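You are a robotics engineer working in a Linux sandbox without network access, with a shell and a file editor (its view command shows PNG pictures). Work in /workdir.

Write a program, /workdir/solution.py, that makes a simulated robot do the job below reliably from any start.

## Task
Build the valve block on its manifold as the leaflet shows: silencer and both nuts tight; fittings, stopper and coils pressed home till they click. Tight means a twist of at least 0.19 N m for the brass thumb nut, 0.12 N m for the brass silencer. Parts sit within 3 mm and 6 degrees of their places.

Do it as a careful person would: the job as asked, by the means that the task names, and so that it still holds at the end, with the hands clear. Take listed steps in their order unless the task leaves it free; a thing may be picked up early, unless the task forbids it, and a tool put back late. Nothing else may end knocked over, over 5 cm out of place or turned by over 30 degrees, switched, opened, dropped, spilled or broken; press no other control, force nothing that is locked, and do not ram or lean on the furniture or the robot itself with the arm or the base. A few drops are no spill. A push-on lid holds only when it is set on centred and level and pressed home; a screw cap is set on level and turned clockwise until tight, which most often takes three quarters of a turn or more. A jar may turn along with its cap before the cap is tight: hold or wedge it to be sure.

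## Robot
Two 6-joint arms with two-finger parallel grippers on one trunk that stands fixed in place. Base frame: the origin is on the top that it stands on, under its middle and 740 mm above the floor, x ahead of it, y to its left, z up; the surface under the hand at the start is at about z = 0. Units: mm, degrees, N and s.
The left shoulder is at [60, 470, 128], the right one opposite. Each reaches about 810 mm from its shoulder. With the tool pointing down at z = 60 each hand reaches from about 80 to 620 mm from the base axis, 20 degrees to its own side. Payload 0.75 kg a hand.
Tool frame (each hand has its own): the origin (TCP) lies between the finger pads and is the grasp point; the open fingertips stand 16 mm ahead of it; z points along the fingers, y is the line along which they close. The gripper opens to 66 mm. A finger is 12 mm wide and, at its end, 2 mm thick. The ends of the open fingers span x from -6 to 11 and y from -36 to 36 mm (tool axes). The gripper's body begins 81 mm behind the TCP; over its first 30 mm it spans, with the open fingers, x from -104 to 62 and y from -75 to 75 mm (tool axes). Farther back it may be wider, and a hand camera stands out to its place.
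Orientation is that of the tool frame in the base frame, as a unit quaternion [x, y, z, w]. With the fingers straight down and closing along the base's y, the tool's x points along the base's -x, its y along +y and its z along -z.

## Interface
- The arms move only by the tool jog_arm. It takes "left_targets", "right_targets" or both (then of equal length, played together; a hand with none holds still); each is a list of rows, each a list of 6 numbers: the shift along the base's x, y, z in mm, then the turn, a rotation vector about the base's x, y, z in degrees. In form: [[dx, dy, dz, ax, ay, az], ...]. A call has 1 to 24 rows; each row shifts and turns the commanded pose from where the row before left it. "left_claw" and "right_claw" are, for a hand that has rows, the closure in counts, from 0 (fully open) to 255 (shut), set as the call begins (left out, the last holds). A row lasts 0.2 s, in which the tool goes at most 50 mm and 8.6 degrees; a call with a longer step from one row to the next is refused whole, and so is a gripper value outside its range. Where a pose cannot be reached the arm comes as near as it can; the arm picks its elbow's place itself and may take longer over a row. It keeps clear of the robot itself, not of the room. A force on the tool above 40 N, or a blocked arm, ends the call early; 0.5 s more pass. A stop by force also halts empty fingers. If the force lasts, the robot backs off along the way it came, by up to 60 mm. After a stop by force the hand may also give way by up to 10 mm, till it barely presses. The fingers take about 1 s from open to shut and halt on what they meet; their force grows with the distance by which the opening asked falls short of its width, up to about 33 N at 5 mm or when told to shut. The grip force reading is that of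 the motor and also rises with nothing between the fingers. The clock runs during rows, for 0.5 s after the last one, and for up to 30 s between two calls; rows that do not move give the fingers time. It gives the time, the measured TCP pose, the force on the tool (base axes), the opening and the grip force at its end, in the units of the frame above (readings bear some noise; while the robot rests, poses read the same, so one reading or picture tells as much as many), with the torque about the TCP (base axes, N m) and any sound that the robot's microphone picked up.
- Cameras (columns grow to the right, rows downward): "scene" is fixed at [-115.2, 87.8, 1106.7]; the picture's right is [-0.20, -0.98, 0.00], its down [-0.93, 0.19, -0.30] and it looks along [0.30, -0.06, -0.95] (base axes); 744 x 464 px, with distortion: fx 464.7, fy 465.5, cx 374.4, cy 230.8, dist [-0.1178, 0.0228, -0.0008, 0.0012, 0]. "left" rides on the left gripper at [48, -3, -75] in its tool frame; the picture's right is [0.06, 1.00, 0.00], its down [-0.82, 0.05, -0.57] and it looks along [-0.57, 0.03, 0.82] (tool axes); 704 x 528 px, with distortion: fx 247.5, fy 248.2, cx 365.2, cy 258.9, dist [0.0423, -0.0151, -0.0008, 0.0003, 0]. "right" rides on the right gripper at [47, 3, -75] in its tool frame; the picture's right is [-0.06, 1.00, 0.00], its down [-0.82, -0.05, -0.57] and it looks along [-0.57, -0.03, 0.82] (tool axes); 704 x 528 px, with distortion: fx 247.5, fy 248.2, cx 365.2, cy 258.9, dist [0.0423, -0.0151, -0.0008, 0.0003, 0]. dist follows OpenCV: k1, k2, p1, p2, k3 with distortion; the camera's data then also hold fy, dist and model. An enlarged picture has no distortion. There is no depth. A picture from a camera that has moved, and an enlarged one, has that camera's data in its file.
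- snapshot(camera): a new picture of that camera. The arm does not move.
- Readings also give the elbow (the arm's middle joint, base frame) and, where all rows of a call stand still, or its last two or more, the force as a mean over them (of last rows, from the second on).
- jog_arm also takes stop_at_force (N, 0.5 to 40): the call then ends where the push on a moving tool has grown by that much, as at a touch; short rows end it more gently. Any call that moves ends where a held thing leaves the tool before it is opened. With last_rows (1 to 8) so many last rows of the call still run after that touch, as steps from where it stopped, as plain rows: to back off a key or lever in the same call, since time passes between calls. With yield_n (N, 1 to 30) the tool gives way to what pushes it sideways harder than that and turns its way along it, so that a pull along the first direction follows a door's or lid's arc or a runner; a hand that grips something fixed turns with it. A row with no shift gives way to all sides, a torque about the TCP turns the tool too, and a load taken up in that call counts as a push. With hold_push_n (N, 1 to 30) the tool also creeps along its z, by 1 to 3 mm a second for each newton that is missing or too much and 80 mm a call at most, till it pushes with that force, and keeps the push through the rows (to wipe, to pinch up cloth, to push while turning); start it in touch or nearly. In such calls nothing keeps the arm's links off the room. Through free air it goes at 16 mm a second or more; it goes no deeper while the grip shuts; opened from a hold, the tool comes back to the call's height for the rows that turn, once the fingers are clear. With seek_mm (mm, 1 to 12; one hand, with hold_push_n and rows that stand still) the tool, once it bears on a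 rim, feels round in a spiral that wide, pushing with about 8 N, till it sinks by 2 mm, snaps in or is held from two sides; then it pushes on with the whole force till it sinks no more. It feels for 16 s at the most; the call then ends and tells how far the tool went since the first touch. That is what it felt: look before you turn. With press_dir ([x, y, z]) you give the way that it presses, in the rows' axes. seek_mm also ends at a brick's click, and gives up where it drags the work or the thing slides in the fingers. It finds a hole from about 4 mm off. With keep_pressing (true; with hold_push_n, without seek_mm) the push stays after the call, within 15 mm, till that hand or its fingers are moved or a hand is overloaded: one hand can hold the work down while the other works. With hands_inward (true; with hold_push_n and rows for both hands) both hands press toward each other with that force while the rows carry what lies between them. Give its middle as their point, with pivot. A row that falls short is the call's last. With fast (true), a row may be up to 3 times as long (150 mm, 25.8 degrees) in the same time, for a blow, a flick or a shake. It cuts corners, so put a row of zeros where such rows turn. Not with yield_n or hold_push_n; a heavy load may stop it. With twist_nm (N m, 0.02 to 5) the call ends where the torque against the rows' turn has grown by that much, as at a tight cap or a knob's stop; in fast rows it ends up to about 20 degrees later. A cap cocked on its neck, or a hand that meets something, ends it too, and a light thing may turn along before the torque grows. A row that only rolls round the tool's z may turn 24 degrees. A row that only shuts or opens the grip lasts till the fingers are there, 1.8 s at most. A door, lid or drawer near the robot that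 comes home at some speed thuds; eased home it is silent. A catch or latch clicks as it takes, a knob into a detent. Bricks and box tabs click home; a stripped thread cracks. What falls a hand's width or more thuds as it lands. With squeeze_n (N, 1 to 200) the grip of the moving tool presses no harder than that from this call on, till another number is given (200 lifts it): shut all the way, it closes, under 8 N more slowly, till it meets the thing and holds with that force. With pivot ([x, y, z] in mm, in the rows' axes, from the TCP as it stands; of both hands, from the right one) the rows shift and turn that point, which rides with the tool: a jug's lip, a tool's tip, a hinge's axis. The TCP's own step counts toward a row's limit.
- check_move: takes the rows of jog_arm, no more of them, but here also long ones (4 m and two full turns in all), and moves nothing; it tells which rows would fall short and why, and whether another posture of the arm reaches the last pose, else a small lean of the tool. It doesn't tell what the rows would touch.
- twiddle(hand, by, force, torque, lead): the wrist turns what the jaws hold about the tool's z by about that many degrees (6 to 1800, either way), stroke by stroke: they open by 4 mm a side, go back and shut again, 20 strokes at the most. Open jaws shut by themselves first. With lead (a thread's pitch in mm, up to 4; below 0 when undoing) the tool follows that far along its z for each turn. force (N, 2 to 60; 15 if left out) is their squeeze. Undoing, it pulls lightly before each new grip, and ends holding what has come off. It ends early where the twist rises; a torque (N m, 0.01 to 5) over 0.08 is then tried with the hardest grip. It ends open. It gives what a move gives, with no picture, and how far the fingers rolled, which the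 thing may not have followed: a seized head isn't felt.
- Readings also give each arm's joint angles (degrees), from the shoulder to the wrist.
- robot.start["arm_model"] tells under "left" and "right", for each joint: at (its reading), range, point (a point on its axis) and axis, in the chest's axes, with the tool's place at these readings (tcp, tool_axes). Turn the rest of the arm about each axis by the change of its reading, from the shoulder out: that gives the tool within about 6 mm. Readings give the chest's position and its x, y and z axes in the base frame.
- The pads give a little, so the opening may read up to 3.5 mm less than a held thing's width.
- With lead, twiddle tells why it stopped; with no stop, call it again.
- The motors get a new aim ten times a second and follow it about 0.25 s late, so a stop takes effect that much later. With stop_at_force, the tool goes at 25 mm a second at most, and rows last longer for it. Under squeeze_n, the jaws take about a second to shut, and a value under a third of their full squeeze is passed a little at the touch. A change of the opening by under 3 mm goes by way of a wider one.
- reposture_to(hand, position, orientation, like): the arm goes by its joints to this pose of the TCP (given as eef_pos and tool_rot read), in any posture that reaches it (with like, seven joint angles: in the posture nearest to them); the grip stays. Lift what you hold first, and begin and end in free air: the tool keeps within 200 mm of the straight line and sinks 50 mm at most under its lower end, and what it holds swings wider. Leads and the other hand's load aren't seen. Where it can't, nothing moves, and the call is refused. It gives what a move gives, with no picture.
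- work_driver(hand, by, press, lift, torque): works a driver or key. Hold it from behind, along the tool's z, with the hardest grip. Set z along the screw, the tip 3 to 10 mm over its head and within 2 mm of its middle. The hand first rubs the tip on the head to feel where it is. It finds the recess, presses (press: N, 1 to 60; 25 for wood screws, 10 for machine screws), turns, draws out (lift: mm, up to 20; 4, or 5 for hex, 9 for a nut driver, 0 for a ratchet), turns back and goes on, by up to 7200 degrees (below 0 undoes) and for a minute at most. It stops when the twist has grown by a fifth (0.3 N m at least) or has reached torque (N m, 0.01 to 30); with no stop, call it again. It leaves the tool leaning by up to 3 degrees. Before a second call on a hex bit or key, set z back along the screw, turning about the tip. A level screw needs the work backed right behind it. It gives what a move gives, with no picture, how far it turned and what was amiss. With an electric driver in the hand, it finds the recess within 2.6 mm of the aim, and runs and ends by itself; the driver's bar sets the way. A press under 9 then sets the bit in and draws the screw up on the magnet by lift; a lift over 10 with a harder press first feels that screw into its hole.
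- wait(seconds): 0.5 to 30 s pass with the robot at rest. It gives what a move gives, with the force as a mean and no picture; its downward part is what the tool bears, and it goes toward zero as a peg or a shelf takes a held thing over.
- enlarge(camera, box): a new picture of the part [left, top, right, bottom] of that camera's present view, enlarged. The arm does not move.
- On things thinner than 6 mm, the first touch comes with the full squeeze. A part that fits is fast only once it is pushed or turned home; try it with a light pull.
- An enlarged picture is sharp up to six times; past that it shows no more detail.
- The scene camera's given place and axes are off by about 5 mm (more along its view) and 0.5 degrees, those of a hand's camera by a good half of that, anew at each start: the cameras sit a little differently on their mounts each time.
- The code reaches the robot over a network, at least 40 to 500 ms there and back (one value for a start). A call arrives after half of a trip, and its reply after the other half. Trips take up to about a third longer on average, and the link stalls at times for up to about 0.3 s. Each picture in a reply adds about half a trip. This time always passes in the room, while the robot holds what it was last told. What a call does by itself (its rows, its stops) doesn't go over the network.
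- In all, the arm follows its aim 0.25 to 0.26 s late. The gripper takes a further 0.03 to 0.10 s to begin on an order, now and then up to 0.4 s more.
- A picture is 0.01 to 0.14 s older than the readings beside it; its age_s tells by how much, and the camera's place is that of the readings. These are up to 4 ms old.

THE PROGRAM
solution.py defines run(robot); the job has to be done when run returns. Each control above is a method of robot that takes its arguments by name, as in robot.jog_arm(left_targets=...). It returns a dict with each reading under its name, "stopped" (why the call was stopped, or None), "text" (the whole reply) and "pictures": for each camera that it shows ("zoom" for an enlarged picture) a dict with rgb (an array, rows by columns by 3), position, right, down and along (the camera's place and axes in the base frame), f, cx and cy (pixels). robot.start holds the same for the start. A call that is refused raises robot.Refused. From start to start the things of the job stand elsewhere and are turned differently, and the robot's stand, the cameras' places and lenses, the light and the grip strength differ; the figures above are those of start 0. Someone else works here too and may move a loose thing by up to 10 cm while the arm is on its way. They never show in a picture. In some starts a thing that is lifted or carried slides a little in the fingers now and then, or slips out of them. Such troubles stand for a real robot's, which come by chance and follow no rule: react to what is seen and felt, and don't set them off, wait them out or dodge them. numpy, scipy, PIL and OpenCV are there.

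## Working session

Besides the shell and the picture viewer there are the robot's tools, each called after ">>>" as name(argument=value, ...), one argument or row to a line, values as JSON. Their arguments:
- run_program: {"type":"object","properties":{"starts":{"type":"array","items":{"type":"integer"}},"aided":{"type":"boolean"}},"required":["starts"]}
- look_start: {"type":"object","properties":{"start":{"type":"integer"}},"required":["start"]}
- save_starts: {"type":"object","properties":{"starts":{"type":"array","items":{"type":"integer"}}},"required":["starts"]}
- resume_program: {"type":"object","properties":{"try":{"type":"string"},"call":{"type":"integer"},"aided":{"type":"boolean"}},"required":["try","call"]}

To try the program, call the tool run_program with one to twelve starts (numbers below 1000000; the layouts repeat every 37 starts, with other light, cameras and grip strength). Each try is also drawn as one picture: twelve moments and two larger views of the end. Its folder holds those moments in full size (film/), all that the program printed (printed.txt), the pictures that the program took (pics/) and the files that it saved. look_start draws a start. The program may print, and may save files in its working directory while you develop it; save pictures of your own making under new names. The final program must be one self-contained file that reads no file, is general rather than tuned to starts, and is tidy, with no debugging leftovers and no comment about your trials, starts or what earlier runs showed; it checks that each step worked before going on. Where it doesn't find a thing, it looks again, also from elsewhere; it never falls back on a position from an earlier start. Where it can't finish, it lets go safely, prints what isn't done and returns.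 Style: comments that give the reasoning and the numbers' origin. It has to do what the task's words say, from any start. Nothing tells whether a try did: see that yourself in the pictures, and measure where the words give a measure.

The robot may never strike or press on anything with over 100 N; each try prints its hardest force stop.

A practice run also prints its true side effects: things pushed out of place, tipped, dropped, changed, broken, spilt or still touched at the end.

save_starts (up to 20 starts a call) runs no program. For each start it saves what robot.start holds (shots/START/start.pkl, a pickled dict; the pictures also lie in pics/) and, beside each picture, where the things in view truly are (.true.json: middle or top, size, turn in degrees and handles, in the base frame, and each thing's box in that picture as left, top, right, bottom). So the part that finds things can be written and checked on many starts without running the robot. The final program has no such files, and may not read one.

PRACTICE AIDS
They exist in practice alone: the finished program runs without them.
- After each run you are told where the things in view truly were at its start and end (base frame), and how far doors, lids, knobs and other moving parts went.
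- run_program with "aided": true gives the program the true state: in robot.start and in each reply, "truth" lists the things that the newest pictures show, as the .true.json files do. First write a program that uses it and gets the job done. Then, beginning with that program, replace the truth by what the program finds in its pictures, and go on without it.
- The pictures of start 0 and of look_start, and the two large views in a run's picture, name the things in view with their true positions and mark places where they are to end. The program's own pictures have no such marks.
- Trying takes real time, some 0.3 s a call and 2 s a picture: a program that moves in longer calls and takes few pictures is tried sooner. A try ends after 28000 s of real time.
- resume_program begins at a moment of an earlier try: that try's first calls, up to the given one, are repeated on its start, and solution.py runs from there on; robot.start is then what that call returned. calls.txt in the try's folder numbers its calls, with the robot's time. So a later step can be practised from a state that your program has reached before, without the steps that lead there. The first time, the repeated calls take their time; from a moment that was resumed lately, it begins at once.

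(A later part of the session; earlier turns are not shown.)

```bash
cd /workdir && cat src/e_cell.py
```

```text
# ----------------------------------------------------------------------------------------------
# The work cell: what stands where, and how a hand gets about and looks
# ----------------------------------------------------------------------------------------------

class Thing:
    def __init__(self, name, shape, T):
        self.name, self.shape, self.T = name, shape, T

    def middle(self):
        return carry(self.T, self.shape.middle)


class Part(Thing):
    """A loose part, until it has a seat."""

    def __init__(self, kind, T):
        super().__init__(kind.name, kind.shape, T)
        self.kind, self.seat = kind, None
        self.error = np.zeros(3)  # by how much the hand that last looked at it in its seat saw it displaced
        self.fitted = None  # its pose in that look, if it could be made out


def bodies_of(things):
    return [(solid, thing.T) for thing in things for solid in thing.shape.solids]


def lowest_of(bodies):
    return min(carry(T, solid.corners)[:, 2].min() for solid, T in bodies)


class Room:
    """The things to keep clear of, as a cloud of points on their skins; only those over the height above."""

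    def __init__(self, things, above):
        self.clouds = [carry(thing.T, thing.shape.skin) for thing in things]
        self.clouds = [cloud[cloud[:, 2] > above] for cloud in self.clouds]
        self.clouds = [cloud for cloud in self.clouds if len(cloud)]
        self.low, self.high = (np.array([end(cloud, 0) for cloud in self.clouds]) for end in (np.min, np.max))

    def clearance(self, T, opening, load=(), cap=30.0, floor=0.0):
        """The least gap, up to cap, round a hand at T and its load of (solid, pose in the tool).

        Fingers and load are measured against a table of the height floor.
        """
        low = fingers_at(T, opening) + [(solid, T @ place) for solid, place in load]
        high = [(box, T) for box in HAND_BODY]
        gap = min(cap, lowest_of(low) - floor, lowest_of(high))
        for solid, at in low + high:
            corners = carry(at, solid.corners)
            low, high = corners.min(0) - max(gap, 0), corners.max(0) + max(gap, 0)
            for k in np.flatnonzero(((self.high > low) & (self.low < high)).all(1)):
                points = self.clouds[k]
                for axis in (2, 1, 0):
                    points = points[(points[:, axis] > low[axis]) & (points[:, axis] < high[axis])]
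                gap = solid.distance(carry(inv(at), points)).min(initial=gap)
        return gap


class Cell:
    def __init__(self, robot):
        self.robot = robot
        self.arms = [Arm(robot, hand) for hand in ("left", "right")]
        self.things = [Thing("mast", MAST, MAST_POSE), Thing("mast's foot", MAST_FOOT, np.eye(4))]
        self.things += [Thing("arm base", ARM_BASE, pose((*arm.chain.shoulder[:2], 0))) for arm in self.arms]
        self.manifold = None
        self.sightings = []

    def room(self, part, T=None):
        """The room round a part. Given its pose, what it stands on is left out: fingertips may come close to that."""
        return Room([thing for thing in self.things if thing is not part], -1.0 if T is None else part.shape.bottom(T) + 2)

    # Getting about

    def raised(self, arm, q, lift, pull):
        """q with the wrist so much higher and nearer to the shoulder, and the tool turned alike."""
        T, points, _ = arm.chain.forward(q)
        wrist = points[4] - arm.chain.shoulder
        height = wrist[2] + lift
        longest = arm.chain.upper + arm.chain.fore - 8
        radius = min(max(norm(wrist[:2]) - pull, min(norm(wrist[:2]), 260)), np.sqrt(max(longest ** 2 - height ** 2, 1)))
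        found = arm.chain.solve(shifted(T, np.r_[unit(wrist[:2]) * radius, height] - wrist))
        return found if arm.margin(found) > 0 else q

    def route(self, arm, goal):
        """A path to the joint readings goal: the lowest of a few that keeps clear of everything."""
        room, load = self.room(arm.held), arm.load(np.eye(4))

        def gap(q):  # a part that has been moved may stand anywhere, and the tallest is 46 mm high
            return room.clearance(arm.true_pose(q), arm.opening, load, floor=35.0)

        ends = [(arm.true_pose(q)[:3, 3], gap(q)) for q in (arm.q, goal)]

        def spare(q):  # the gap asked for grows with the distance from a tight start or goal
            here = arm.true_pose(q)[:3, 3]
            return gap(q) - min(25, *[min(0.8 * end, end) - 1 + 0.15 * norm(here - point) for point, end in ends])

        best = (-np.inf, None)
        for lift, pull in ((0, 0), (40, 0), (80, 0), (0, 60), (50, 80), (130, 40), (100, 160), (160, 260)):
            stops = [arm.q, self.raised(arm, arm.q, lift, pull), self.raised(arm, goal, lift, pull), goal]
            worst = min(spare(q) for a, b in zip(stops, stops[1:]) for q in arm.sweep(a, b, 20))
            if worst > best[0]:
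                best = (worst, stops)
            if worst >= 0:
                break
        if best[0] < -10:
            raise Trouble("no free way was found for the %s hand" % arm.hand)
        return [q for a, b in zip(best[1], best[1][1:]) for q in arm.sweep(a, b)]

    def other(self, arm):
        return self.arms[arm is self.arms[0]]

    def in_the_way(self, arm):
        """Whether the other hand is near the middle of the table."""
        return self.other(arm).true_pose()[1, 3] * arm.side > -330

    def travel(self, arm, goal):
        if self.in_the_way(arm):
            self.park(self.other(arm))
        self.go(arm, goal)

    def go(self, arm, goal):
        if np.isnan(goal).any():
            raise Trouble("the %s arm is too short" % arm.hand)
        for _ in range(2):
            if arm.follow(self.route(arm, goal)):
                return
        raise Trouble("the %s arm was stopped on its way: %s" % (arm.hand, arm.why))

    def park(self, arm):
        self.go(arm, arm.joints_for(pose(arm.chain.shoulder * (1, 1, 0) + (260, 0, 230), DOWN)))

    # Looking

    def lens(self, arm, q, opening):
        """A view with no picture: what the hand's camera would take in at the readings q."""
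        view = View(self.robot.start["pictures"][arm.hand], arm.true_pose(q) @ arm.mount)
        view.blockers = fingers_at(arm.true_pose(q), opening)
        return view

    def note(self, *values):  # note
        pass  # note
  # note
    def look(self, arm, points=None, zoom=6.0):
        """A picture from the hand's camera; given points, the part of it that holds them."""
        box = None
        if points is not None:
            lens = self.lens(arm, arm.q, arm.opening)
            pixels = np.clip(lens.project(points), 0, lens.size)
            size = lens.size * np.clip((np.ptp(pixels, axis=0) / lens.size).max(), 1 / zoom, 1)
            corner = np.clip((pixels.min(0) + pixels.max(0) - size) / 2, 0, lens.size - size)
            if size[0] < 0.8 * lens.size[0]:
                box = [int(v) for v in np.r_[corner, corner + size]]
        if box:
            picture = self.robot.enlarge(camera=arm.hand, box=box)["pictures"]["zoom"]
        else:
            picture = self.robot.snapshot(camera=arm.hand)["pictures"][arm.hand]
        arm.read_camera(picture)
        view = View(picture, arm.true_pose() @ arm.mount)
        view.blockers = fingers_at(arm.true_pose(), arm.opening)
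        return view

    def viewpoint(self, arm, target, distance, roll=0.0, lean=0.0, side=0.0):
        """Joint readings that show target just over the fingertips, or None.

        The hand is rolled from its arm's plane, and leans outward and sideways by about as much as
        asked: more outward where the arm is too short.
        """
        room, load = self.room(arm.held), arm.load(np.eye(4))
        outward = rot(EZ * heading(target - arm.chain.shoulder))
        sight = unit(vec(-0.15, 0, 1))
        for more, far in sorted(itertools.product((0, -10, 10, 20, 30, 40, 50), (0, 40, 80, 140)), key=lambda c: abs(c[0]) * 3 + c[1]):
            R = outward @ rot((side, -min(lean + more, 55), 0)) @ rot(EZ * roll) @ DOWN
            T = pose(target - R @ (sight * (distance + far) + arm.mount[:3, 3]), R)
            q = arm.joints_for(T)
            if arm.margin(q) > 5 and room.clearance(T, arm.opening, load) >= 28:
                return q
        return None

    # Calibration

    def find_manifold(self, arm):
        """Look for the manifold from high up, from one place after another."""
        first = [self.manifold.middle()] if self.manifold else []
        for target in first + [vec(x, y * arm.side, DECK) for x, y in ((300, 0), (300, 130), (220, -100), (400, -100), (180, 100), (420, 120))]:
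            goal = self.viewpoint(arm, target, 380, roll=-heading(target - arm.chain.shoulder))
            if goal is not None:
                self.travel(arm, goal)
                fit = find_manifold(self.look(arm))
                if fit.support > 0.7 and fit.count > 200:
                    return fit
        raise Trouble("the manifold was not found")

    def calibrate(self):
        """Find the joints' offsets, the cameras' mounts, the manifold and the leaflet."""
        wall = Thing("the room behind the manifold", Shape([Box((140, 300), (-300, 300), (-DECK, 300))], spacing=15.0), None)
        overviews = []
        for arm in self.arms:
            fit = self.find_manifold(arm)
            overviews.append((arm, arm.q, fit.view))
            if not self.manifold:
                self.manifold = Thing("manifold", MANIFOLD, pose((*fit.T[:2, 3], DECK), rot(EZ * heading(fit.T[:3, 0]))))
                self.things += [self.manifold, wall]
            self.note_sighting(arm, fit)
            # Distance, roll, lean and side lean vary as widely as the job's own poses will.
            for distance, roll, lean, side in ((270, -10, 0, 0), (240, 100, 0, 0), (240, 50, 10, 22), (230, 0, 40, 0),
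                                               (380, -30, 45, 0), (250, -70, 10, -20), (230, 40, -10, 0)):
                wall.T = self.manifold.T
                goal = self.viewpoint(arm, carry(wall.T, (-15, 35 * arm.side, 0)), distance, roll * arm.side, lean, side * arm.side)
                if goal is not None:
                    self.travel(arm, goal)
                    self.sight_manifold(arm, self.look(arm, carry(wall.T, MANIFOLD_FACE.corners * 1.25)), 7.0)
            if sum(seen[0] is arm for seen in self.sightings) < 4:
                raise Trouble("the %s camera saw the manifold too seldom to be trusted" % arm.hand)
        self.find_leaflet(overviews, wall)

    def sight_manifold(self, arm, view, play):
        M = self.manifold.T
        fit = Fit(view, MANIFOLD_FACE, M, (play, play, play, 2, 2, 2), [(s, M) for s in MANIFOLD_PINS.solids],
                  facing(view, M, vec(-15, 0, 0)), 2.0)
        if fit.support > 0.65 and fit.count > 120:
            self.note_sighting(arm, fit)

    def find_leaflet(self, overviews, wall):
        """Put the leaflet's stand in the place of the wall that stood in for it, if it is found."""
        M = shifted(self.manifold.T, -EZ * DECK)
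        for further in [None] + [(arm, y) for y in (0, 150, -150) for arm in self.arms]:
            if further:
                arm, y = further
                goal = self.viewpoint(arm, carry(M, (100, y, 0)), 400, 40 * arm.side, 20)
                if goal is None:
                    continue
                self.travel(arm, goal)
                view = self.look(arm)
                overviews = [(arm, arm.q, view)]
            for arm, q, view in overviews:
                view.T, view.blockers = arm.true_pose(q) @ arm.mount, fingers_at(arm.true_pose(q), OPEN)
            views, foot = [view for _, _, view in overviews], inv(LEAFLET_LEAN)
            fits = [Fit(view, LEAFLET, M @ pose((x, y, 0)) @ LEAFLET_LEAN, (12, 12, 1, 0.2, 0.4, 3.5), pivot=foot)
                    for view in views for x in (170, 205, 240) for y in range(-105, 106, 30)]
            # The lines printed on it can pass for its rim in one view, but the paper must end at the rim.
            fit = max(fits, key=lambda fit: fit.support + np.mean([paper_ends(view, fit.T) for view in views]))
            self.note("leaflet", fit.support, fit.count, [round(paper_ends(view, fit.T), 2) for view in views], fit.T)
            if fit.support > 0.75 and fit.count > 70:
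                self.things.remove(wall)
                self.things += [Thing("leaflet", STAND, fit.T), Thing("leaflet's foot", STAND_FOOT, fit.T @ inv(LEAFLET_LEAN))]
                return

    def note_sighting(self, arm, fit):
        """Add a view of the manifold, and fit everything to all views so far."""
        spread = np.linalg.inv(fit.sharpness + 1e-6 * np.eye(6)) + np.diag(vec(0.2, 0.2, 0.3, 0.06, 0.06, 0.05) ** 2)
        weight = np.linalg.inv(np.linalg.cholesky(spread))
        self.sightings.append((arm, arm.q, inv(fit.view.T) @ fit.T @ fit.pivot, fit.pivot, weight))
        # Per arm: six offsets, and the mount's error as the task gives it; then the manifold's place.
        doubt = np.r_[np.tile(vec(2, 2, 2, 2.5, 2.5, 2.5, 3, 3, 3, 0.3, 0.3, 0.3), 2), 50, 50, 0.3, 10]

        def misfit(x):
            M = self.manifold.T @ pose(x[24:27], rot(EZ * x[27]))
            M[2, 3] = DECK + x[26]
            rows = []
            for who, q, seen, pivot, root in self.sightings:
                own = x[12 * self.arms.index(who):]
                camera = who.true_pose(q, own[:6]) @ altered(who.given_mount, own[6:12])
                miss = root @ change_between(camera @ seen, M @ pivot)
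                rows.append(miss / (1 + miss @ miss / 40) ** 0.25)  # a bad view counts for less
            return np.r_[np.ravel(rows), x / doubt]

        guess = np.r_[np.ravel([np.r_[a.offset, change_between(a.given_mount, a.mount)] for a in self.arms]), np.zeros(4)]
        x = least_squares(misfit, guess, x_scale=doubt, method="lm", ftol=1e-3).x
        for who, own in zip(self.arms, x[:24].reshape(2, 12)):
            who.offset, who.mount = own[:6], altered(who.given_mount, own[6:])
        self.manifold.T = self.manifold.T @ pose((x[24], x[25], 0), rot(EZ * x[27]))
```

```bash
cd /workdir && cat src/f_find.py
```

```text
# ----------------------------------------------------------------------------------------------
# Finding the loose parts by their colours and shapes
# ----------------------------------------------------------------------------------------------

# Hue and its tolerance, in degrees, once the table's grey is divided out.
HUES = {"red": (0, 15), "orange": (25, 14), "bronze": (33, 15), "brass": (43, 16), "yellow": (52, 14),
        "green": (131, 40), "blue": (221, 28)}
WARM = ("orange", "bronze", "brass", "yellow")  # these overlap, so a blob of one may be any of them
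# The flat tops of strap and rack are black, but with a sheen they are only a little darker than the table.
GREYS = ("black", "dark", "white")
FAMILIES = (WARM, ("red",), ("green",), ("blue",), ("black",), ("dark",), ("white",))
TABLE = Box((-75, 700), (-650, 610), (0, 30))  # the part of the table that the arms can reach


def ramp(x, zero, one):
    return np.clip((x - zero) / (one - zero), 0, 1)


def disc(diameter):
    return cv2.getStructuringElement(cv2.MORPH_ELLIPSE, (int(diameter) | 1,) * 2)


def stacked(view, shape, T):
    """(colour, outline in pixels) of a shape's solids, the farthest first."""
    height, layers = carry(inv(T), view.T[:3, 3])[2], []
    for solid in sorted(shape.solids, key=lambda s: -abs(s.middle[2] - height)):
        outline = view.silhouette(solid, T)
        if outline is not None and solid.colour == "white":  # only its lit top is brighter than the table
            corners = carry(T, solid.corners)
            top = view.project(corners[np.argsort(corners[:, 2])[4:]]).astype(np.float32)
            layers += [(None, outline), ("white", cv2.convexHull(top)[:, 0])]
        elif outline is not None:
            layers.append((solid.colour, outline))
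    return layers


def fill(canvas, polygon, value):
    cv2.fillPoly(canvas, [np.rint(polygon * 16).astype(np.int32)], value, cv2.LINE_8, 4)


class Blob:
    """A patch of one family of colours; cut tells that it may go on behind a finger or the picture's edge."""

    def __init__(self, family, outline, cut):
        self.family, self.cut = family, cut
        self.middle = (outline.min(0) + outline.max(0)) / 2
        self.size = np.linalg.norm(outline - self.middle, axis=1).max()


class Tints:
    """How much each pixel of a view looks like each of the parts' colours, from 0 to 1.

    clear marks the pixels that may show the table or what is on it: not the fingers, the leaflet or
    the mast. robot marks those that may show the robot's other parts, which have no colour.
    """

    def __init__(self, view, screens, robot, things, grey=None):
        self.view = view
        self.clear = view.cover([(TABLE, np.eye(4))]) & ~view.cover(view.blockers, 1.0) & ~view.cover(screens, 1.0)
        self.robot = view.cover(robot, 3.0)
        self.scale = view.focal[0] / max(view.T[2, 3], 60)  # about so many pixels to the millimetre
        bare = self.clear & ~self.robot & ~view.cover(bodies_of(things), 4.0)
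        shade = view.smooth / self.ground(bare, grey)
        hue, saturation, value = cv2.split(cv2.cvtColor(shade, cv2.COLOR_RGB2HSV))
        glare = ramp(view.smooth[..., 0], 232, 250)  # where red is clipped, warm colours pale and drift toward green
        vivid = ramp(saturation + 0.08 * glare, 0.18, 0.32) * ramp(value * saturation, 0.08, 0.16)
        self.plain = (ramp(saturation, 0.16, 0.1) * ramp(value, 0.6, 0.8) * ramp(value, 1.2, 1.08)).astype(np.float32)
        self.maps = {"black": ramp(value, 0.8, 0.55) * (1 - vivid), "dark": ramp(value, 0.94, 0.78) * (1 - vivid),
                     "white": ramp(shade.min(-1), 1.05, 1.17)}
        self.maps = {colour: image * ~self.robot for colour, image in self.maps.items()}
        for colour, (middle, width) in HUES.items():
            off = wrap(hue - middle)
            off = np.where((off > 0) & (colour in WARM), off * (1 - 0.6 * glare), off)
            self.maps[colour] = vivid * np.exp(-np.square(np.square(off / width)))
        self.maps = {colour: (image * self.clear).astype(np.float32) for colour, image in self.maps.items()}

    def ground(self, bare, grey):
        """The table's colour under every pixel: a smooth mean of the pixels that are near it."""
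        small = cv2.resize(self.view.smooth, None, fx=0.125, fy=0.125, interpolation=cv2.INTER_AREA) + 1
        bare = cv2.resize(bare.astype(np.float32), small.shape[1::-1], interpolation=cv2.INTER_AREA) > 0.9
        enough = bare.mean() > 0.05 or grey is None and bare.any()
        ground = self.grey = np.median(small[bare], 0) if enough else np.median(small, (0, 1)) if grey is None else grey
        blur = float(np.clip(6 * self.scale, 3, 20))
        for near in (0.25, 0.18, 0.13, 0.1):
            weight = (bare * np.exp(-(abs(np.log(small / ground)).max(-1) / near) ** 2)).astype(np.float32)[..., None]
            ground = ((cv2.GaussianBlur(small * weight, (0, 0), blur) + 0.01 * self.grey)
                      / (cv2.GaussianBlur(weight, (0, 0), blur)[..., None] + 0.01))
        return cv2.resize(ground.astype(np.float32), tuple(self.view.size))

    def confirms(self, thing, others):
        """The share of a thing that should show, and of that the shares in its colour and in the table's."""
        layers = stacked(self.view, thing.shape, thing.T)
        if not layers or not any(self.view.inside(outline).any() for _, outline in layers):
            return 0.0, 0.0, 0.0
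        canvas = np.zeros(self.clear.shape, np.uint8)
        for k, (_, outline) in enumerate(layers):
            fill(canvas, outline, k + 1)
        whole = cv2.contourArea(cv2.convexHull(np.vstack([outline for _, outline in layers]).astype(np.float32)))
        near = [other for other in others if norm(other.middle() - thing.middle()) < other.shape.radius + 70 and other is not thing]
        canvas[~self.clear | self.robot | self.view.cover(bodies_of([t for t in near if t.middle()[2] > thing.T[2, 3] - 3]))] = 0
        seen = [cv2.dilate(self.maps[colour], disc(4 * self.scale))[canvas == k + 1]
                for k, (colour, _) in enumerate(layers) if colour]
        seen = np.concatenate(seen)
        if not len(seen):
            return 0.0, 0.0, 0.0
        return np.count_nonzero(canvas) / max(whole, 1), seen.mean(), self.plain[canvas > 0].mean()

    def foreign(self, shape, T, blockers):
        """The share of a shape's visible bulk that shows a colour which it does not have."""
        points = carry(T, shape.middle + 0.8 * (shape.skin - shape.middle))
        points = points[~self.view.hidden(points, self.view.blockers + blockers, 1.0)]
        others = [colour for family in FAMILIES[:4] if not set(family) & set(shape.colours) for colour in family]
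        return self.view.lookup(np.max([self.maps[colour] for colour in others], 0), points).sum() / max(len(points), 1)

    def unexplained(self, things):
        """The maps without what the known things account for."""
        # Anything has shadows and highlights; but the manifold's top is lit, so a black part on it shows.
        parts = self.view.cover(bodies_of([thing for thing in things if thing.shape is not MANIFOLD]), 3.0)
        manifold = [thing for thing in things if thing.shape is MANIFOLD]
        free = ~parts & ~self.view.cover(bodies_of(manifold), 4.0)
        top = self.view.cover([(MANIFOLD_TOP, thing.T) for thing in manifold]) & ~parts
        maps = {"white": self.maps["white"] * free, "black": self.maps["black"] * (free | top),
                "dark": self.maps["dark"] * free + self.maps["black"] * top}
        for family in FAMILIES[:4]:
            free = ~self.view.cover(bodies_of([thing for thing in things if set(thing.shape.colours) & set(family)]), 2.5)
            maps.update({colour: self.maps[colour] * free for colour in family})
        return maps

    def blobs(self, things):
        """The patches of colour that no known thing explains."""
        maps, found = self.unexplained(things), []
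        rim = cv2.erode(self.clear.astype(np.uint8), disc(5), borderValue=0) == 0
        for family in FAMILIES:
            # Holes in the manifold and shadows' cores are black too, but narrower than any black part.
            least = {"black": 14, "dark": 12, "white": 10}.get(family[0], 5)
            mask = (np.max([maps[colour] for colour in family], 0) > 0.6).astype(np.uint8)
            mask = cv2.morphologyEx(mask, cv2.MORPH_OPEN, disc(least * self.scale * 0.9))
            for outline in cv2.findContours(mask, cv2.RETR_EXTERNAL, cv2.CHAIN_APPROX_NONE)[0]:
                if len(outline) > 8:
                    found.append(Blob(family, self.view.on_level(outline[::3, 0], 15.0), rim[outline[:, 0, 1], outline[:, 0, 0]].any()))
        return found

    def match(self, maps, shape, T, reach):
        """Slide a shape by up to reach (mm) to where its colours fit best: (likeness, pose).

        Likeness is the share of its coloured faces that have their colour, less the share of a
        narrow band round it that has the colour too.
        """
        view, middle = self.view, carry(T, shape.middle)
        cell = max(0.7, shape.radius / 45)
        zoom, at = 1 / (cell * view.scale_at(middle)), view.project(middle)
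        layers = [(colour, (outline - at) * zoom) for colour, outline in stacked(view, shape, T)]
        if not layers:
            return -1.0, T
        half = np.minimum(np.ceil(np.max([abs(outline).max(0) for _, outline in layers], 0) + 4 / cell + 2), 300).astype(int)
        canvas = np.zeros(2 * half[::-1] + 1, np.uint8)
        for colour, outline in layers:
            fill(canvas, outline + half, 2 + shape.colours.index(colour) if colour else 1)
        band = (cv2.dilate(canvas, disc(8 / cell)) > 0) & (cv2.dilate((canvas > 1).astype(np.uint8), disc(3)) == 0)
        masks = [canvas == 2 + k for k in range(len(shape.colours))]
        areas = np.array([mask.sum() for mask in masks]) + 1e-3
        shares, slide = np.sqrt(areas) / np.sqrt(areas).sum(), int(reach / cell)
        warp, likeness = np.c_[np.eye(2) * zoom, half + slide - at * zoom], 0
        for colour, mask, area, share in zip(shape.colours, masks, areas, shares):
            window = cv2.warpAffine(maps[colour], warp, tuple(2 * (half + slide) + 1))
            spill = 0.5 if colour in ("black", "dark") else 1.0  # its own shadow lies round a black part
            pattern = share * (mask / area - spill * band / (band.sum() + 1))
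            if area < 1:  # a colour that this pose hides must not be there
                pattern = (canvas > 0) * -cell ** 2 / 100
            likeness = likeness + cv2.matchTemplate(window, pattern.astype(np.float32), cv2.TM_CCORR)
        row, column = np.unravel_index(likeness.argmax(), likeness.shape)
        there = view.on_level(at + (vec(column, row) - slide) / zoom, middle[2])[0]
        return float(likeness.max()), shifted(T, there - middle)


def fit_loose(view, kind, T, blockers, play=2.5):
    """Fit a part that rests at about T. A round one that lies may have tipped on to its thin end."""
    lying = kind.round and abs(T[2, 2]) < 0.5
    length = play * max(1, kind.shape.radius / 40) if abs(T[2, 1]) < 0.5 else play  # a bar's ends are less sure
    spin = 0.01 if kind.round and not lying else min(4.0, 120 * play / 2.5 / kind.shape.radius)
    along = rot(EZ * heading(T[:3, 2])) if lying else rot(EZ * (heading(T[:3, 1]) - 90))
    pivot = inv(T) @ pose(carry(T, kind.shape.middle), along)
    spread = (play, length, 1.5, 0.3, 4 if lying else 0.3, spin)
    fit = Fit(view, kind.shape, T, spread, blockers, pivot)
    if kind is BLOCK:  # turned over it has the same outline and colour: only the seam and the holes tell
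        over = pose(kind.shape.middle, rot(EX * 180)) @ pose(-kind.shape.middle)
        other = Fit(view, kind.shape, fit.T @ over, spread, blockers, over @ pivot)
        fit = max(fit, other, key=lambda fit: (fit.support - 0.4) * fit.count)
    return fit


class Finder:
    """Keeps the cell's list of loose parts true to what the hands' cameras show."""

    CELL = 20.0

    def __init__(self, cell, stock):
        self.cell, self.stock = cell, stock  # stock: how many there are of each kind
        grid = np.meshgrid(*[np.arange(a + 25, b - 20, self.CELL) for a, b in TABLE.ends[:2]], [15.0])
        self.spots = np.stack(grid, -1).reshape(-1, 3)
        self.doubt = np.ones(len(self.spots))  # how much each spot still wants looking at
        self.greys = {}
        self.fallen = set()  # the kinds of which one has been dropped

    def loose(self, kind=None):
        return [t for t in self.cell.things if isinstance(t, Part) and not t.seat and kind in (None, t.kind)]

    def missing(self, kind):
        return self.stock[kind] - sum(isinstance(t, Part) and t.kind is kind for t in self.cell.things)

    def standing(self):
        """The manifold and the parts that are not in a hand."""
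        held = [arm.held for arm in self.cell.arms]
        return [t for t in self.cell.things if t is self.cell.manifold or isinstance(t, Part) and t not in held]

    def tints(self, arm, view):
        view.blockers = view.blockers + arm.load(arm.true_pose())
        fixed = [thing for thing in self.cell.things if not isinstance(thing, Part) and thing is not self.cell.manifold]
        robot = bodies_of([thing for thing in fixed if thing.shape in (ARM_BASE, MAST_FOOT)])
        screens = bodies_of([thing for thing in fixed if thing.shape not in (ARM_BASE, MAST_FOOT)])
        tints = Tints(view, screens, robot + arm.bodies()[:1] + self.cell.other(arm).bodies(), self.standing(), self.greys.get(arm))
        self.greys[arm] = tints.grey
        return tints

    def suspect(self, point, radius, weight):
        self.doubt += weight * (np.linalg.norm((self.spots - point)[:, :2], axis=1) < radius)

    def forget(self, part):
        """A part is not where it was. Whoever moved it, it will not have gone much over 10 cm."""
        self.cell.things.remove(part)
        self.suspect(part.middle(), 130, 2.0)

    def lose(self, part):
        self.fallen.add(part.kind)
        self.forget(part)

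    def observe(self, arm):
        """Take a wide picture, drop the parts that it belies and add those that it newly shows."""
        view = self.cell.look(arm)
        tints = self.tints(arm, view)
        self.doubt[self.shown(view, self.cell.things)] *= 0.1
        for part in [part for part in self.loose() if part is not arm.held]:
            shown, agreement, bare = tints.confirms(part, self.standing())
            if shown > 0.55 and agreement < 0.55 and bare > 0.3 and view.scale_at(part.middle()) > 0.45:
                self.forget(part)
        tried, blobs = [], tints.blobs(self.standing())
        while blobs and len(tried) < 24:
            tried.append(min(blobs, key=lambda blob: norm(blob.middle - view.T[:3, 3])))
            if self.examine(arm, tints, tried[-1]):
                blobs = tints.blobs(self.standing())
            blobs = [blob for blob in blobs if not any(blob.family == t.family and norm(blob.middle - t.middle) < 10 for t in tried)]
        return tints

    def examine(self, arm, tints, blob):
        """Enlarge a blob and add the part that it is; if that fails, it is worth another look."""
        # Parts of one colour may touch and make one blob; but any piece of a black bar would pass for a coil.
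        least = 0.6 * blob.size if blob.family[0] in GREYS else 0.3 * min(blob.size, 40)
        most = 2 * blob.size if blob.cut else 4 * blob.size + 5 * (blob.family == ("red",))
        kinds = [kind for kind in self.stock if set(kind.shape.colours) & set(blob.family)
                 and least < kind.shape.radius < most and (self.missing(kind) > 0 or self.loose(kind) and kind not in (STRAP, RACK))]
        eye, part = tints.view.T[:3, 3], None
        if kinds and norm((eye - blob.middle)[:2]) < 1.4 * eye[2]:
            if tints.view.scale_at(blob.middle) < 1.5:
                radius = max(55, 1.3 * blob.size, 2.3 * max(kind.shape.radius for kind in kinds) - blob.size)
                tints = self.tints(arm, self.cell.look(arm, around(blob.middle, radius)))
            part, hope = self.identify(tints, kinds, blob)
            if not part:
                self.suspect(blob.middle, min(blob.size, 90) + 20, hope ** 4)
        if part:
            self.cell.things.append(part)
        return part

    def supports(self, kind, rest, middle):
        """Heights on which a part near middle may rest: the table, the manifold, the rack or its holes."""
        heights = [0.0]
        for thing in [self.cell.manifold] + self.loose(RACK):
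            top, here = thing.shape.solids[0], carry(inv(thing.T), middle)
            if kind is not RACK and (abs(here - top.middle) < top.high - top.middle + 12)[:2].all():
                heights.append(thing.T[2, 3] + top.high[2])
                if kind in (SILENCER, FITTING, STOPPER) and rest is kind.rests[0]:
                    heights.append(heights[-1] - kind.shape.solids[0].z[1])
        return heights

    def oddness(self, kind, rest):
        """How much more proof a rest needs: parts stand upright, unless they are slim or have fallen."""
        if rest is kind.rests[0]:
            return 0.0
        return 0.04 if kind in self.fallen or kind in (SILENCER, FITTING, STOPPER) and rest is kind.rests[1] else 0.14

    def solids_near(self, point, above):
        """The solids near a point that reach over a height, and so may hide what lies there."""
        near = bodies_of([thing for thing in self.standing() if norm(thing.middle() - point) < thing.shape.radius + 80])
        return [(solid, T) for solid, T in near if carry(T, solid.corners)[:, 2].max() > above]

    def identify(self, tints, kinds, blob):
        """The part of these kinds, however it lies, that explains a blob best, or None; and its score."""
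        view, known, middle, size = tints.view, self.standing(), blob.middle, blob.size
        maps, pixel, trials = tints.unexplained(known), view.project(middle), []
        for kind in kinds:
            reach = min(max(size, kind.shape.radius - 0.6 * size) + 6, kind.shape.radius + size)
            step = 15 if kind.shape.radius < 50 else 4
            for rest in kind.rests:
                upright = abs(rest[2, 2]) > 0.9
                yaws = [0] if kind.round and upright else range(0, 180 if upright and 180 in kind.turns else 360, step)
                for height in self.supports(kind, rest, middle):
                    spot = view.on_level(pixel, height + carry(rest, kind.shape.middle)[2])[0]
                    found = [tints.match(maps, kind.shape, pose((*spot[:2], height), rot(EZ * yaw)) @ rest, reach) for yaw in yaws]
                    found.sort(key=lambda match: -match[0])
                    turned = [match for match in found if angle_between(match[1][:3, 0] + match[1][:3, 2], found[0][1][:3, 0] + found[0][1][:3, 2]) > 70]
                    odd = self.oddness(kind, rest) + 0.03 * (height > 0)
                    trials += [(likeness - odd, odd, kind, T) for likeness, T in found[:1] + turned[:1]]
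        trials.sort(key=lambda trial: -trial[0])
        best = (0.0, None)
        for likeness, odd, kind, T in trials[:6]:
            if likeness < max(0.4, trials[0][0] - 0.25):
                break
            fit = fit_loose(view, kind, T, self.solids_near(middle, kind.shape.bottom(T) + 17))
            likeness = tints.match(maps, kind.shape, fit.T, 0)[0]
            whole = view.lookup(tints.clear, carry(fit.T, kind.shape.skin)).mean()
            if kind in (STRAP, RACK):  # a dark edge of the furniture looks like a bar too, but has no ends
                beyond = carry(fit.T, kind.shape.middle + np.outer((-1, 1), EY) * (kind.shape.radius + 9))
                whole *= (view.lookup(tints.clear, beyond) & (view.lookup(maps["black"], beyond) < 0.7)).all()
            score = likeness + fit.support - odd
            self.cell.note("  try", kind.name, likeness, fit.support, whole, blob.cut, fit.T)
            if score > best[0]:
                sure = likeness > 0.5 + 2 * odd and fit.support > 0.45 + odd and whole > 0.9 and not (blob.cut and odd and whole < 0.99)
                best = (score, Part(kind, fit.T) if sure else None)
        self.cell.note("blob", blob.family[0], blob.middle.round(), blob.size, best[1] and best[1].name)
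        return best[1], best[0]

    def pinpoint(self, arm, part):
        """From close by, measure where a loose part is. If it does not fit its place, find it anew."""
        self.observe(arm)
        if part not in self.cell.things:
            raise Changed("the %s is gone from its place" % part.name)
        view = self.cell.look(arm, around(part.middle(), part.shape.radius + 22))
        self.cell.things.remove(part)
        fit = fit_loose(view, part.kind, part.T, self.solids_near(part.middle(), part.shape.bottom(part.T) + 17))
        part.T, tints = fit.T, self.tints(arm, view)
        likeness = tints.match(tints.unexplained(self.standing()), part.shape, fit.T, 0)[0]
        self.cell.note("pinpoint", part.name, fit.support, likeness, fit.T, fit.change if fit.count else None)
        if fit.support < 0.75 or likeness < 0.6:
            found, score = self.identify(tints, [part.kind], Blob(part.shape.colours, around(part.middle(), 10), False))
            if found and score > likeness + fit.support + 0.05:
                part.T = found.T
            elif likeness + fit.support < 1.0:
                self.suspect(part.middle(), 130, 2.0)
                raise Changed("no %s is to be made out at its place" % part.name)
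        self.cell.things.append(part)

    def shown(self, view, things):
        """Which spots a view shows well, with room for a whole part round each."""
        eye = view.T[:3, 3]
        away = np.linalg.norm((self.spots - eye)[:, :2], axis=1)
        shown = (away < 1.1 * eye[2]) & (carry(inv(view.T), self.spots)[:, 2] > 60)
        tall = bodies_of([thing for thing in things if not isinstance(thing, Part) and thing.shape is not MANIFOLD])
        for offset in ((25, 0, 0), (-25, 0, 0), (0, 25, 0), (0, -25, 0)):
            points = self.spots[shown] + offset
            shown[shown] = view.inside(view.project(points)) & ~view.hidden(points, view.blockers, 1.0)
        shown[shown] = ~view.hidden(self.spots[shown] + EZ * 15, tall, 0.0)
        return shown

    def search(self, kinds, tries=24):
        """Look from one place after another until all the parts of these kinds are known."""
        cell, options = self.cell, []
        if all(self.missing(kind) <= 0 for kind in kinds):
            return True
        for arm in cell.arms:
            for x, y, roll in itertools.product(range(20, 621, 100), range(-60, 561, 120), (-60, 0, 60)):
                goal = cell.viewpoint(arm, vec(x, y * arm.side, 0), 330, roll, -5)
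                if goal is not None:
                    options.append([arm, goal, self.shown(cell.lens(arm, goal, OPEN), cell.things), 1.0])
        for _ in range(tries):
            def worth(option):  # doubt cleared, for the time that it takes (about 25 joint degrees a second)
                arm, goal, shown, fresh = option
                return fresh * self.doubt[shown].sum() / (5 + abs(goal - arm.q).max() / 25 + 5 * cell.in_the_way(arm))

            option = max(options, key=worth)
            option[3] *= 0.05
            option[0].set_claw(OPEN)
            cell.travel(*option[:2])
            self.observe(option[0])
            if all(self.missing(kind) <= 0 for kind in kinds):
                return True
        return False
```

```bash
cd /workdir && cat src/g_plan.py src/h_feel.py
```

```text
# ----------------------------------------------------------------------------------------------
# Choosing a hand and a grasp. Costs are in points; ten of them are about 25 degrees of lean.
# ----------------------------------------------------------------------------------------------

HOVER = 45.0  # the hand stops and looks this far over a grasp: the tallest part then passes under it


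class Grasp:
    """The tool's pose G in a part's frame, and the part's width between the fingers."""

    def __init__(self, G, width, cost=0.0):
        self.G, self.width, self.cost = G, width, cost
        self.lean = angle_between(G[:3, 2], -EZ)


@functools.cache
def grasps_of(kind):
    """The grasps of a kind. Those that lean past 55 degrees serve only for a part that has tumbled."""
    found, leans = [], sorted({*range(-55, 60, 5), *range(-165, 181, 15)})
    for closing, width, spots, lowest in kind.grips:
        for spot, lean, flip in itertools.product(spots, leans, (0,) if len(kind.turns) > 1 else (0, 180)):
            R = rot(EZ * closing) @ rot(EY * lean) @ rot(EZ * flip) @ DOWN
            # The tips go up to 7 mm past the spot; their corners, 6 mm aside, stay above lowest.
            room = (spot[2] - lowest - 6 * abs(np.sin(lean * RAD))) / max(np.cos(lean * RAD), 0.3)
            deepest = float(np.clip(room, 1.0, 7.0)) if abs(lean) < 58 else 6.0
            for past in sorted({deepest, min(deepest, 3.0)}):
                cost = 0.12 * norm(spot[:2]) + 0.6 * (deepest - past) + 3 * (width > 50)
                found.append(Grasp(pose(spot - R[:, 2] * (TIP - past), R), width, cost))
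    return found


def stances(kind, T):
    """The poses that are the same as T, for a part that looks alike when turned."""
    return T @ kind.spins


class Hold:
    """One way for an arm to have a grasp on a part at the pose T, with room for the given opening."""

    def __init__(self, arm, grasp, T, opening, cost):
        self.arm, self.grasp, self.T, self.opening, self.cost = arm, grasp, T, opening, cost
        self.tool = T @ grasp.G


class Holds:
    """All ways to have a part at a pose, by arm and grasp. The hand must also reach a place higher by rise.

    bound is what each costs at least, from the joints alone. The room round the hand takes longer
    to work out, so that is left until best is asked.
    """

    def __init__(self, planner, kind, T, room, rise=HOVER, slacks=(8, 5, 3), grasps=None, arms=None):
        self.room, self.rise, self.slacks, self.known = room, rise, slacks, {}
        self.grasps, self.arms = grasps or grasps_of(kind), arms or planner.cell.arms
        self.poses = stances(kind, T)
        tools = self.poses[None] @ np.array([grasp.G for grasp in self.grasps])[:, None]
        lean = np.arccos(np.clip(-tools[..., 2, 2], -1, 1)) / RAD
        tips = tools[..., 2, 3] + TIP * tools[..., 2, 2] - 6 * abs(tools[..., 2, 0])
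        # The fingers close about level, or as nearly so as a tilted part allows. A grasp that is had is possible.
        slant, fit = abs(tools[..., 2, 1]), (lean < 58) & ((tips > kind.shape.bottom(T) + 0.4) | bool(grasps))
        fit &= slant < np.clip(slant[fit].min(initial=1) + 0.05, 0.13, 0.55)
        tools, lean = tools[fit], lean[fit]
        self.costs = np.full((len(self.arms), *fit.shape), np.inf)
        for costs, arm in zip(self.costs, self.arms):
            low = arm.joints_for(tools)
            margin = np.minimum(arm.margin(low), arm.margin(arm.joints_for(pose(EZ * rise) @ tools)))
            # With the camera on the high side it looks straight down and hardly sees what is below a part.
            cost = lean * np.where(tools[:, 2, 0] > 0, 0.3, 0.15) + (lean / 25) ** 2 + 25 / np.maximum(margin, 1) + abs(low[:, 5]) / 90
            for failed in planner.failed[arm]:
                cost += 10 * (np.linalg.norm((tools - failed) * (2, 2, 2, 0.03), axis=(1, 2)) < 1.4)  # 25 degrees or 45 mm
            costs[fit] = np.where(margin > 3, cost, np.inf)
        self.costs += vec(*[grasp.cost / 2 for grasp in self.grasps])[:, None]
        self.bound = self.costs.min(-1)

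    def best(self, index):
        """The cheapest hold for a flat index into bound, or None."""
        if index not in self.known:
            row, column = divmod(index, len(self.grasps))
            arm, grasp, costs, best = self.arms[row], self.grasps[column], self.costs[row, column], None
            for stance in np.argsort(costs):
                if costs[stance] >= (best.cost if best else np.inf):
                    break
                tool = self.poses[stance] @ grasp.G
                tight, opening = self.tightness(tool, grasp.width)
                if costs[stance] + tight < (best.cost if best else np.inf) and self.allowed(arm, tool):
                    best = Hold(arm, grasp, self.poses[stance], opening, costs[stance] + tight)
            self.known[index], self.bound[row, column] = best, best.cost if best else np.inf
        return self.known[index]

    def tightness(self, tool, width):
        """The cost of a lack of room, and the opening that makes the best of it."""
        best = (np.inf, None)
        for k, slack in enumerate(self.slacks):
            opening = min(width + 2 * slack, OPEN)
            gap = self.room.clearance(tool, opening, cap=7.0, floor=-20.0)
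            if gap > 1.5:
                best = min(best, ((7 - gap) ** 2 / 2.5 + 1.5 * k, opening))
            if not -5 < gap < 5.1:  # a smaller opening cannot do better
                break
        return best

    def allowed(self, arm, tool):
        """Near the arm's base or the mast, the controller has the last word."""
        if norm((tool[:3, 3] - arm.chain.shoulder)[:2]) > 245 and norm(tool[:2, 3]) > 175:
            return True
        return all(arm.allows(arm.joints_for(shifted(tool, EZ * rise))) for rise in (0, self.rise))


def best_pair(first, second, limit=np.inf):
    """The arm and grasp that suit two places best: (cost, hold, hold), or (inf, None, None)."""
    bound, best = (first.bound + second.bound).ravel(), (np.inf, None, None)
    for index in np.argsort(bound):
        if bound[index] >= min(limit, best[0]):
            break
        there = second.best(index)
        here = there and first.best(index)
        if here and here.cost + there.cost < min(limit, best[0]):
            best = (here.cost + there.cost, here, there)
    return best


class Move:
    """Take a part by one hold and let it go by another: in its seat, or else on the table."""

    def __init__(self, cost, part=None, take=None, leave=None, home=False):
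        self.cost, self.part, self.take, self.leave, self.home = cost, part, take, leave, home


class Planner:
    def __init__(self, cell):
        self.cell = cell
        self.failed = {arm: [] for arm in cell.arms}  # tool poses that came to nothing: others are tried first

    def at_rest(self, part):
        return Holds(self, part.kind, part.T, self.cell.room(part, part.T))

    def at_seat(self, seat, part, **choice):
        """Holds at a seat. A leaning hand feels its way in less well, so lean costs more here."""
        S = self.cell.manifold.T @ seat.T
        holds = Holds(self, seat.kind, S, self.cell.room(part, S), seat.entry + 25, (3,), **choice)
        holds.costs += vec(*[0.4 * grasp.lean + (grasp.lean / 10) ** 2 for grasp in holds.grasps])[:, None]
        holds.bound = holds.costs.min(-1)
        return holds

    def spots(self, part, room, rests):
        """(cost, pose) of free places for a part on the table, in the middle where both arms reach."""
        kind, points, found = part.kind, np.vstack(room.clouds), []
        things = cKDTree(points[points[:, 2] < 150, :2])
        outline = kind.shape.skin[::max(1, len(kind.shape.skin) // 80)]
        for rest in rests:
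            upright = abs(rest[2, 2]) > 0.9
            yaws = [0] if kind.round and upright else range(0, 180 if upright else 360, 30)
            for x, y, yaw in itertools.product(range(110, 481, 30), range(-240, 241, 30), yaws):
                T = pose((x, y, 0), rot(EZ * yaw)) @ rest
                gap = things.query(carry(T, outline)[:, :2])[0].min()
                if gap > 18 and np.hypot(x, y) > 175 and np.hypot(x - 60, abs(y) - 470) > 250:
                    found.append((max(0, 45 - gap) ** 2 / 100 + norm(T[:3, 3] - self.cell.manifold.middle()) / 100, T))
        return [found[k] for k in np.random.default_rng(0).permutation(len(found))[:900]]

    def plan(self, parts, seat):
        """The best next move toward filling a seat with one of these parts."""
        ways, best = [], Move(np.inf)
        for part in parts:
            ways.append((part, self.at_rest(part), self.at_seat(seat, part)))
            cost, take, leave = best_pair(*ways[-1][1:], best.cost)
            best = Move(cost, part, take, leave, True) if take else best
        # Setting a part down to take it anew costs time, and a slim one may topple.
        detour = 22 if seat.kind in (SILENCER, FITTING, STOPPER) else 16
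        for part, start, end in sorted(ways, key=lambda way: way[1].bound.min()):
            if start.bound.min() + end.bound.min() + detour + 4 < best.cost:
                best = self.by_table(part, start, end, detour, best)
        return best if best.part else self.make_way(parts)

    def by_table(self, part, start, end, detour, best):
        """The best move to a spot from which the seat is easier, if it beats the move best.

        Where no spot leads to the seat, as for a part on its head, any that stands it more upright will do.
        """
        room, options = self.cell.room(part), []
        for cost, T in self.spots(part, room, part.kind.rests if tilt_of(part.T) > 30 else part.kind.rests[:1]):
            there, hopeless = Holds(self, part.kind, T, room), 200 + tilt_of(T) / 2
            bound = (start.bound + there.bound).min() + min((there.bound + end.bound).min(), hopeless)
            options.append((detour + cost + bound, detour + cost, there, hopeless))
        for bound, cost, there, hopeless in sorted(options, key=lambda option: option[0])[:150]:
            if bound >= best.cost:
                break
            first, take, leave = best_pair(start, there, best.cost - cost)
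            if take:
                cost += first + min(best_pair(there, end, best.cost - cost - first)[0], hopeless)
                best = Move(cost, part, take, leave) if cost < best.cost else best
        return best

    def make_way(self, parts):
        """No hand gets at any of these parts: a move that takes a neighbour away."""
        def distance(point):
            return min(norm(point - part.middle()) for part in parts)

        others = [thing for thing in self.cell.things if isinstance(thing, Part) and thing.kind.grips and not thing.seat]
        for other in sorted(others, key=lambda thing: distance(thing.middle()) - thing.shape.radius):
            if other not in parts and distance(other.middle()) < other.shape.radius + 110:
                room, start = self.cell.room(other), self.at_rest(other)
                for _, T in sorted(self.spots(other, room, other.kind.rests[:2]), key=lambda spot: spot[0] + tilt_of(spot[1])):
                    if distance(T[:3, 3]) > other.shape.radius + 120:
                        cost, take, leave = best_pair(start, Holds(self, other.kind, T, room), 60)
                        if take:
                            return Move(cost, other, take, leave)
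        raise Trouble("no hand can get at the %s" % parts[0].name)

    def as_held(self, arm):
        """Narrows a choice of holds to the grasp that an arm has."""
        return {"arms": [arm], "grasps": [Grasp(inv(arm.hold), arm.width)]}

    def spot_for(self, arm, near):
        """A hold by which to set down what an arm has, however it has it, not far from a point."""
        part, room, options = arm.held, self.cell.room(arm.held), []
        for cost, T in self.spots(part, room, part.kind.rests):
            holds = Holds(self, part.kind, T, room, **self.as_held(arm))
            options.append((cost + holds.bound.min() + tilt_of(T) / 3 + norm(T[:3, 3] - near) / 30, holds))
        for _, holds in sorted(options, key=lambda option: option[0]):
            if holds.best(0):
                return holds.best(0)
        raise Trouble("there is no place to set down the %s" % part.name)


# ----------------------------------------------------------------------------------------------
# Feeling a part into its place
# ----------------------------------------------------------------------------------------------

SHOULDER = vec(0, 1, 0, 0, 0, 0)
PUSH = 8.0  # N; the joints' friction takes about three of them
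GUESSES = np.stack(np.meshgrid(*[np.arange(-4, 4.01, 0.2)] * 2), -1).reshape(-1, 2)  # where a hole may truly be


def swept(a, b):
    """How surely a stroke from a to b falls into a hole at each of the guesses; chamfers catch from about 0.7 mm."""
    along = np.clip((GUESSES - a) @ (b - a) / max((b - a) @ (b - a), 1e-9), 0, 1)
    return np.exp(-((GUESSES - a - along[:, None] * (b - a)) ** 2).sum(1) / 0.7 ** 2)


class Probe:
    """Moves a frame that rides with the tool (hold) toward the pose goal, in touch with things.

    The big joints stick and then jump by millimetres. So the shoulder only bears down, and the
    light wrist joints steer: a millimetre costs them just 0.3 degrees of lean.
    """

    def __init__(self, arm, hold, goal):
        self.arm, self.hold, self.goal = arm, hold, goal

    def pose(self):
        return self.arm.true_pose() @ self.hold

    def miss(self):
        return step_between(self.goal, self.pose())

    def jacobian(self):
        return self.arm.chain.jacobian(self.arm.q + self.arm.offset, self.pose()[:3, 3])

    def sidestep(self, shift, yaw=0.0):
        """The change of the joints for a level shift and a turn about the upright."""
        step, joints = np.zeros(6), [1, 3, 4, 5]
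        step[joints] = np.linalg.solve(self.jacobian()[[0, 1, 2, 5]][:, joints], np.r_[shift, 0, yaw])
        return step

    def pushing(self, force):
        arm = self.arm
        return arm.rest_aim(arm.q) + arm.push_aim(arm.q + arm.offset, -EZ * force, self.pose()[:3, 3])

    def send(self, aims):
        if not self.arm.send(aims):
            raise Trouble("the %s arm was stopped: %s" % (self.arm.hand, self.arm.why))

    def push(self, force):
        self.send([self.pushing(force)] * 2)

    def go_over(self, height, pace):
        self.arm.line(shifted(self.goal @ inv(self.hold), EZ * height), pace)

    def centre(self, height, within, yaw_within):
        """Steer so that landing at this height will hit the goal. A dying shake frees the wrist of its friction."""
        for _ in range(3):
            slope, miss = self.jacobian()[:3, 1], self.miss()
            shift = -miss[:2] - slope[:2] * (height - miss[2]) / slope[2]
            if norm(shift) < within and abs(miss[5]) < yaw_within:
                break
            step = self.sidestep(shift, -miss[5] * (yaw_within < 90)) * (1 - SHOULDER)
            aim, shake = self.arm.rest_aim(self.arm.q + step), np.where(step < 0, -1, 1) * vec(0, 0, 0, 0.25, 0.2, 0.3)
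            self.send([aim + shake * size * (-1) ** k for k, size in enumerate(np.linspace(1.8, 0.5, 6))] + [aim])

    def land(self, height):
        """Lower the shoulder alone, as if to go 3.5 mm under this height."""
        way = (self.miss()[2] - height + 3.5) / -self.jacobian()[2, 1]
        aim = self.arm.rest_aim(self.arm.q) + SHOULDER * STICK
        self.send([aim + SHOULDER * way * share for share in (0, 0.33, 0.66, 1)])

    def wiggle(self, rock):
        """Push while the wrist goes round a shrinking circle and rocks about the upright by so many degrees.

        A part that hangs on a rim, or has found one of its two pins, then slides down.
        """
        aim, turns = self.pushing(PUSH + 2), zip(np.linspace(0, 4 * np.pi, 11), np.linspace(1, 0.5, 11))
        self.send([aim + size * self.sidestep(3 * vec(np.cos(a), np.sin(a)), rock * np.sin(0.75 * a)) for a, size in turns] + [aim])

    def feel(self, caught, rock):
        """Drag the part to and fro until it sinks under the height caught; tell whether it did.

        Each stroke crosses the likeliest places not yet crossed. The aim runs ahead of the part
        on a leash, whose length adapts to the friction. A part that sinks a little or will not be
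        dragged has snagged on something: more dragging would only jam it and tilt the hand.
        """
        spread = (GUESSES ** 2).sum(1) / 2
        belief = np.exp(-spread / 0.9 ** 2) + 0.1 * np.exp(-spread / 1.8 ** 2)  # the cameras' errors, mostly and at worst
        strokes = [length * vec(np.cos(a), np.sin(a)) for a in np.arange(32) * np.pi / 16 for length in (1.5, 2.5, 3.5)]
        leash, drift, snagged = 2.0, np.zeros(2), True
        self.push(PUSH)
        for _ in range(20):
            before = self.miss()
            here = before[:2]
            if before[2] < caught or norm(here) > 6 or norm(before[3:5]) > 4:
                break
            if snagged:
                self.wiggle(rock)
                snagged = False
                self.arm.trace.append(self.miss()[:3])  # note
            else:
                stroke = max(strokes, key=lambda way: belief @ swept(here, here + way) / (3 + norm(way)))
                aim, step = self.pushing(PUSH), self.sidestep(stroke + unit(stroke) * leash + drift)
                self.send([aim + step * share for share in (0.5, 0.75, 1)])
                short = here + stroke - self.miss()[:2]
                leash, drift = np.clip(leash + 0.5 * short @ unit(stroke), 0.5, 4.5), np.clip(drift + 0.25 * short, -1.5, 1.5)
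                belief *= 1 - 0.4 * swept(here, here + stroke)
                snagged = short @ unit(stroke) > 0.75 * norm(stroke)
                self.arm.trace.append((*(here + stroke), *self.miss()[:3]))  # note
            belief *= 1 - 0.8 * swept(here, self.miss()[:2])
            snagged = snagged or self.miss()[2] < before[2] - 0.5
        return self.miss()[2] < caught and norm(self.miss()[:2]) < 6

    def sink(self, height):
        """Go down to this height, upright again, wherever the hole has put the part."""
        miss = self.miss()
        if miss[2] > height + 0.5:
            T = pose(self.goal[:3, 3] + (*miss[:2], height), rot(EZ * miss[5]) @ self.goal[:3, :3])
            self.arm.line(T @ inv(self.hold), 4)

    def press(self, forces, done):
        """Push ever harder until done(), or until the hand skids."""
        start = self.miss()
        for force in forces:
            if done() or norm((self.miss() - start)[:2]) > 3.5:
                break
            self.push(force)

    def relax(self):
        self.send([self.arm.rest_aim(self.arm.q)] * 2)


class Wrench:
    """Screws a part down with the fingers, by strokes of the wrist that begin at the pose home.

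    Under the full grip the fingers slip on a tight part at 0.2 to 0.4 N m, which is over what is
    asked and does the thread no harm. But a long or quick slip walks the hand off the part.
    """

    def __init__(self, arm, home, stroke, width, opening):
        self.arm, self.home, self.stroke, self.width, self.opening = arm, home, stroke, width, opening
        self.used, self.anchor = 0.0, None  # the degrees rolled since the fingers shut, and where they did
        self.idle = []  # the twists that the joint's friction alone has shown

    def walked(self):
        return norm((self.arm.true_pose()[:3, 3] - self.anchor)[:2])

    def let_go(self):
        self.arm.grip(self.opening)
        back = (self.home - self.arm.true_pose())[:3, 3]
        if norm(back) > 2:
            self.arm.line(shifted(self.arm.true_pose(), back), 3)

    def take(self):
        """Begin a stroke. The open hand rolls a little too far back, and shows its friction as it comes forward."""
        if self.used:
            self.let_go()
        count = int(self.used / 22) + 2
        self.idle.append(self.arm.roll([-(self.used + 4) / count] * count + [2, 2]))
        self.arm.grip(0)
        self.used, self.anchor = 0.0, self.arm.true_pose()[:3, 3]
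        if not -4.5 < self.arm.opening - self.width < 2.5:
            raise Trouble("the fingers shut to %.0f mm on a part %.0f mm wide" % (self.arm.opening, self.width))

    def turn(self, by, pace):
        """Roll on by up to so many degrees, pace a row. Gives how far it was, and the twist on the part."""
        if not self.idle or self.stroke - self.used < min(by, 8):
            self.take()
        by = min(by, self.stroke - self.used)
        count = int(np.ceil(by / pace))
        self.used += by
        return by, self.arm.roll([by / count] * count) - np.mean(self.idle[-8:])

    def slip(self):
        """The most twist that a new grip gives. It peaks once a facet, every 30 degrees; a reading has 0.03 N m of noise."""
        self.take()
        twists = []
        while len(twists) < 2 or len(twists) < 8 and self.walked() < 4:
            twists.append(self.turn(4, 2)[1])
        return np.convolve(twists, (0.5, 0.5), "valid").max()

    def screw(self, height, thread):
        """Run a part down from about this height and tighten it. Gives the twist that it took, or None if it never stopped."""
        while height > -2.5:  # the height is seen to about 1 mm
            by, twist = self.turn(*((90, 18) if height > 2.2 else (24, 6)))
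            height -= by / 360 * thread.pitch
            self.arm.trace.append(round(twist, 2))  # note
            if twist > 0.12 or self.walked() > 3:
                twists = [self.slip()]
                while max(twists) > 0.12 and len(twists) < (3 if max(twists) > thread.twist + 0.08 else 7):
                    twists.append(self.slip())
                self.arm.trace.append(np.round([height, *twists], 2))  # note
                if sum(twist > 0.12 for twist in twists) > 1:
                    return np.mean(sorted(twists)[-2:])
                height -= 30 * len(twists) / 360 * thread.pitch
        return None
```

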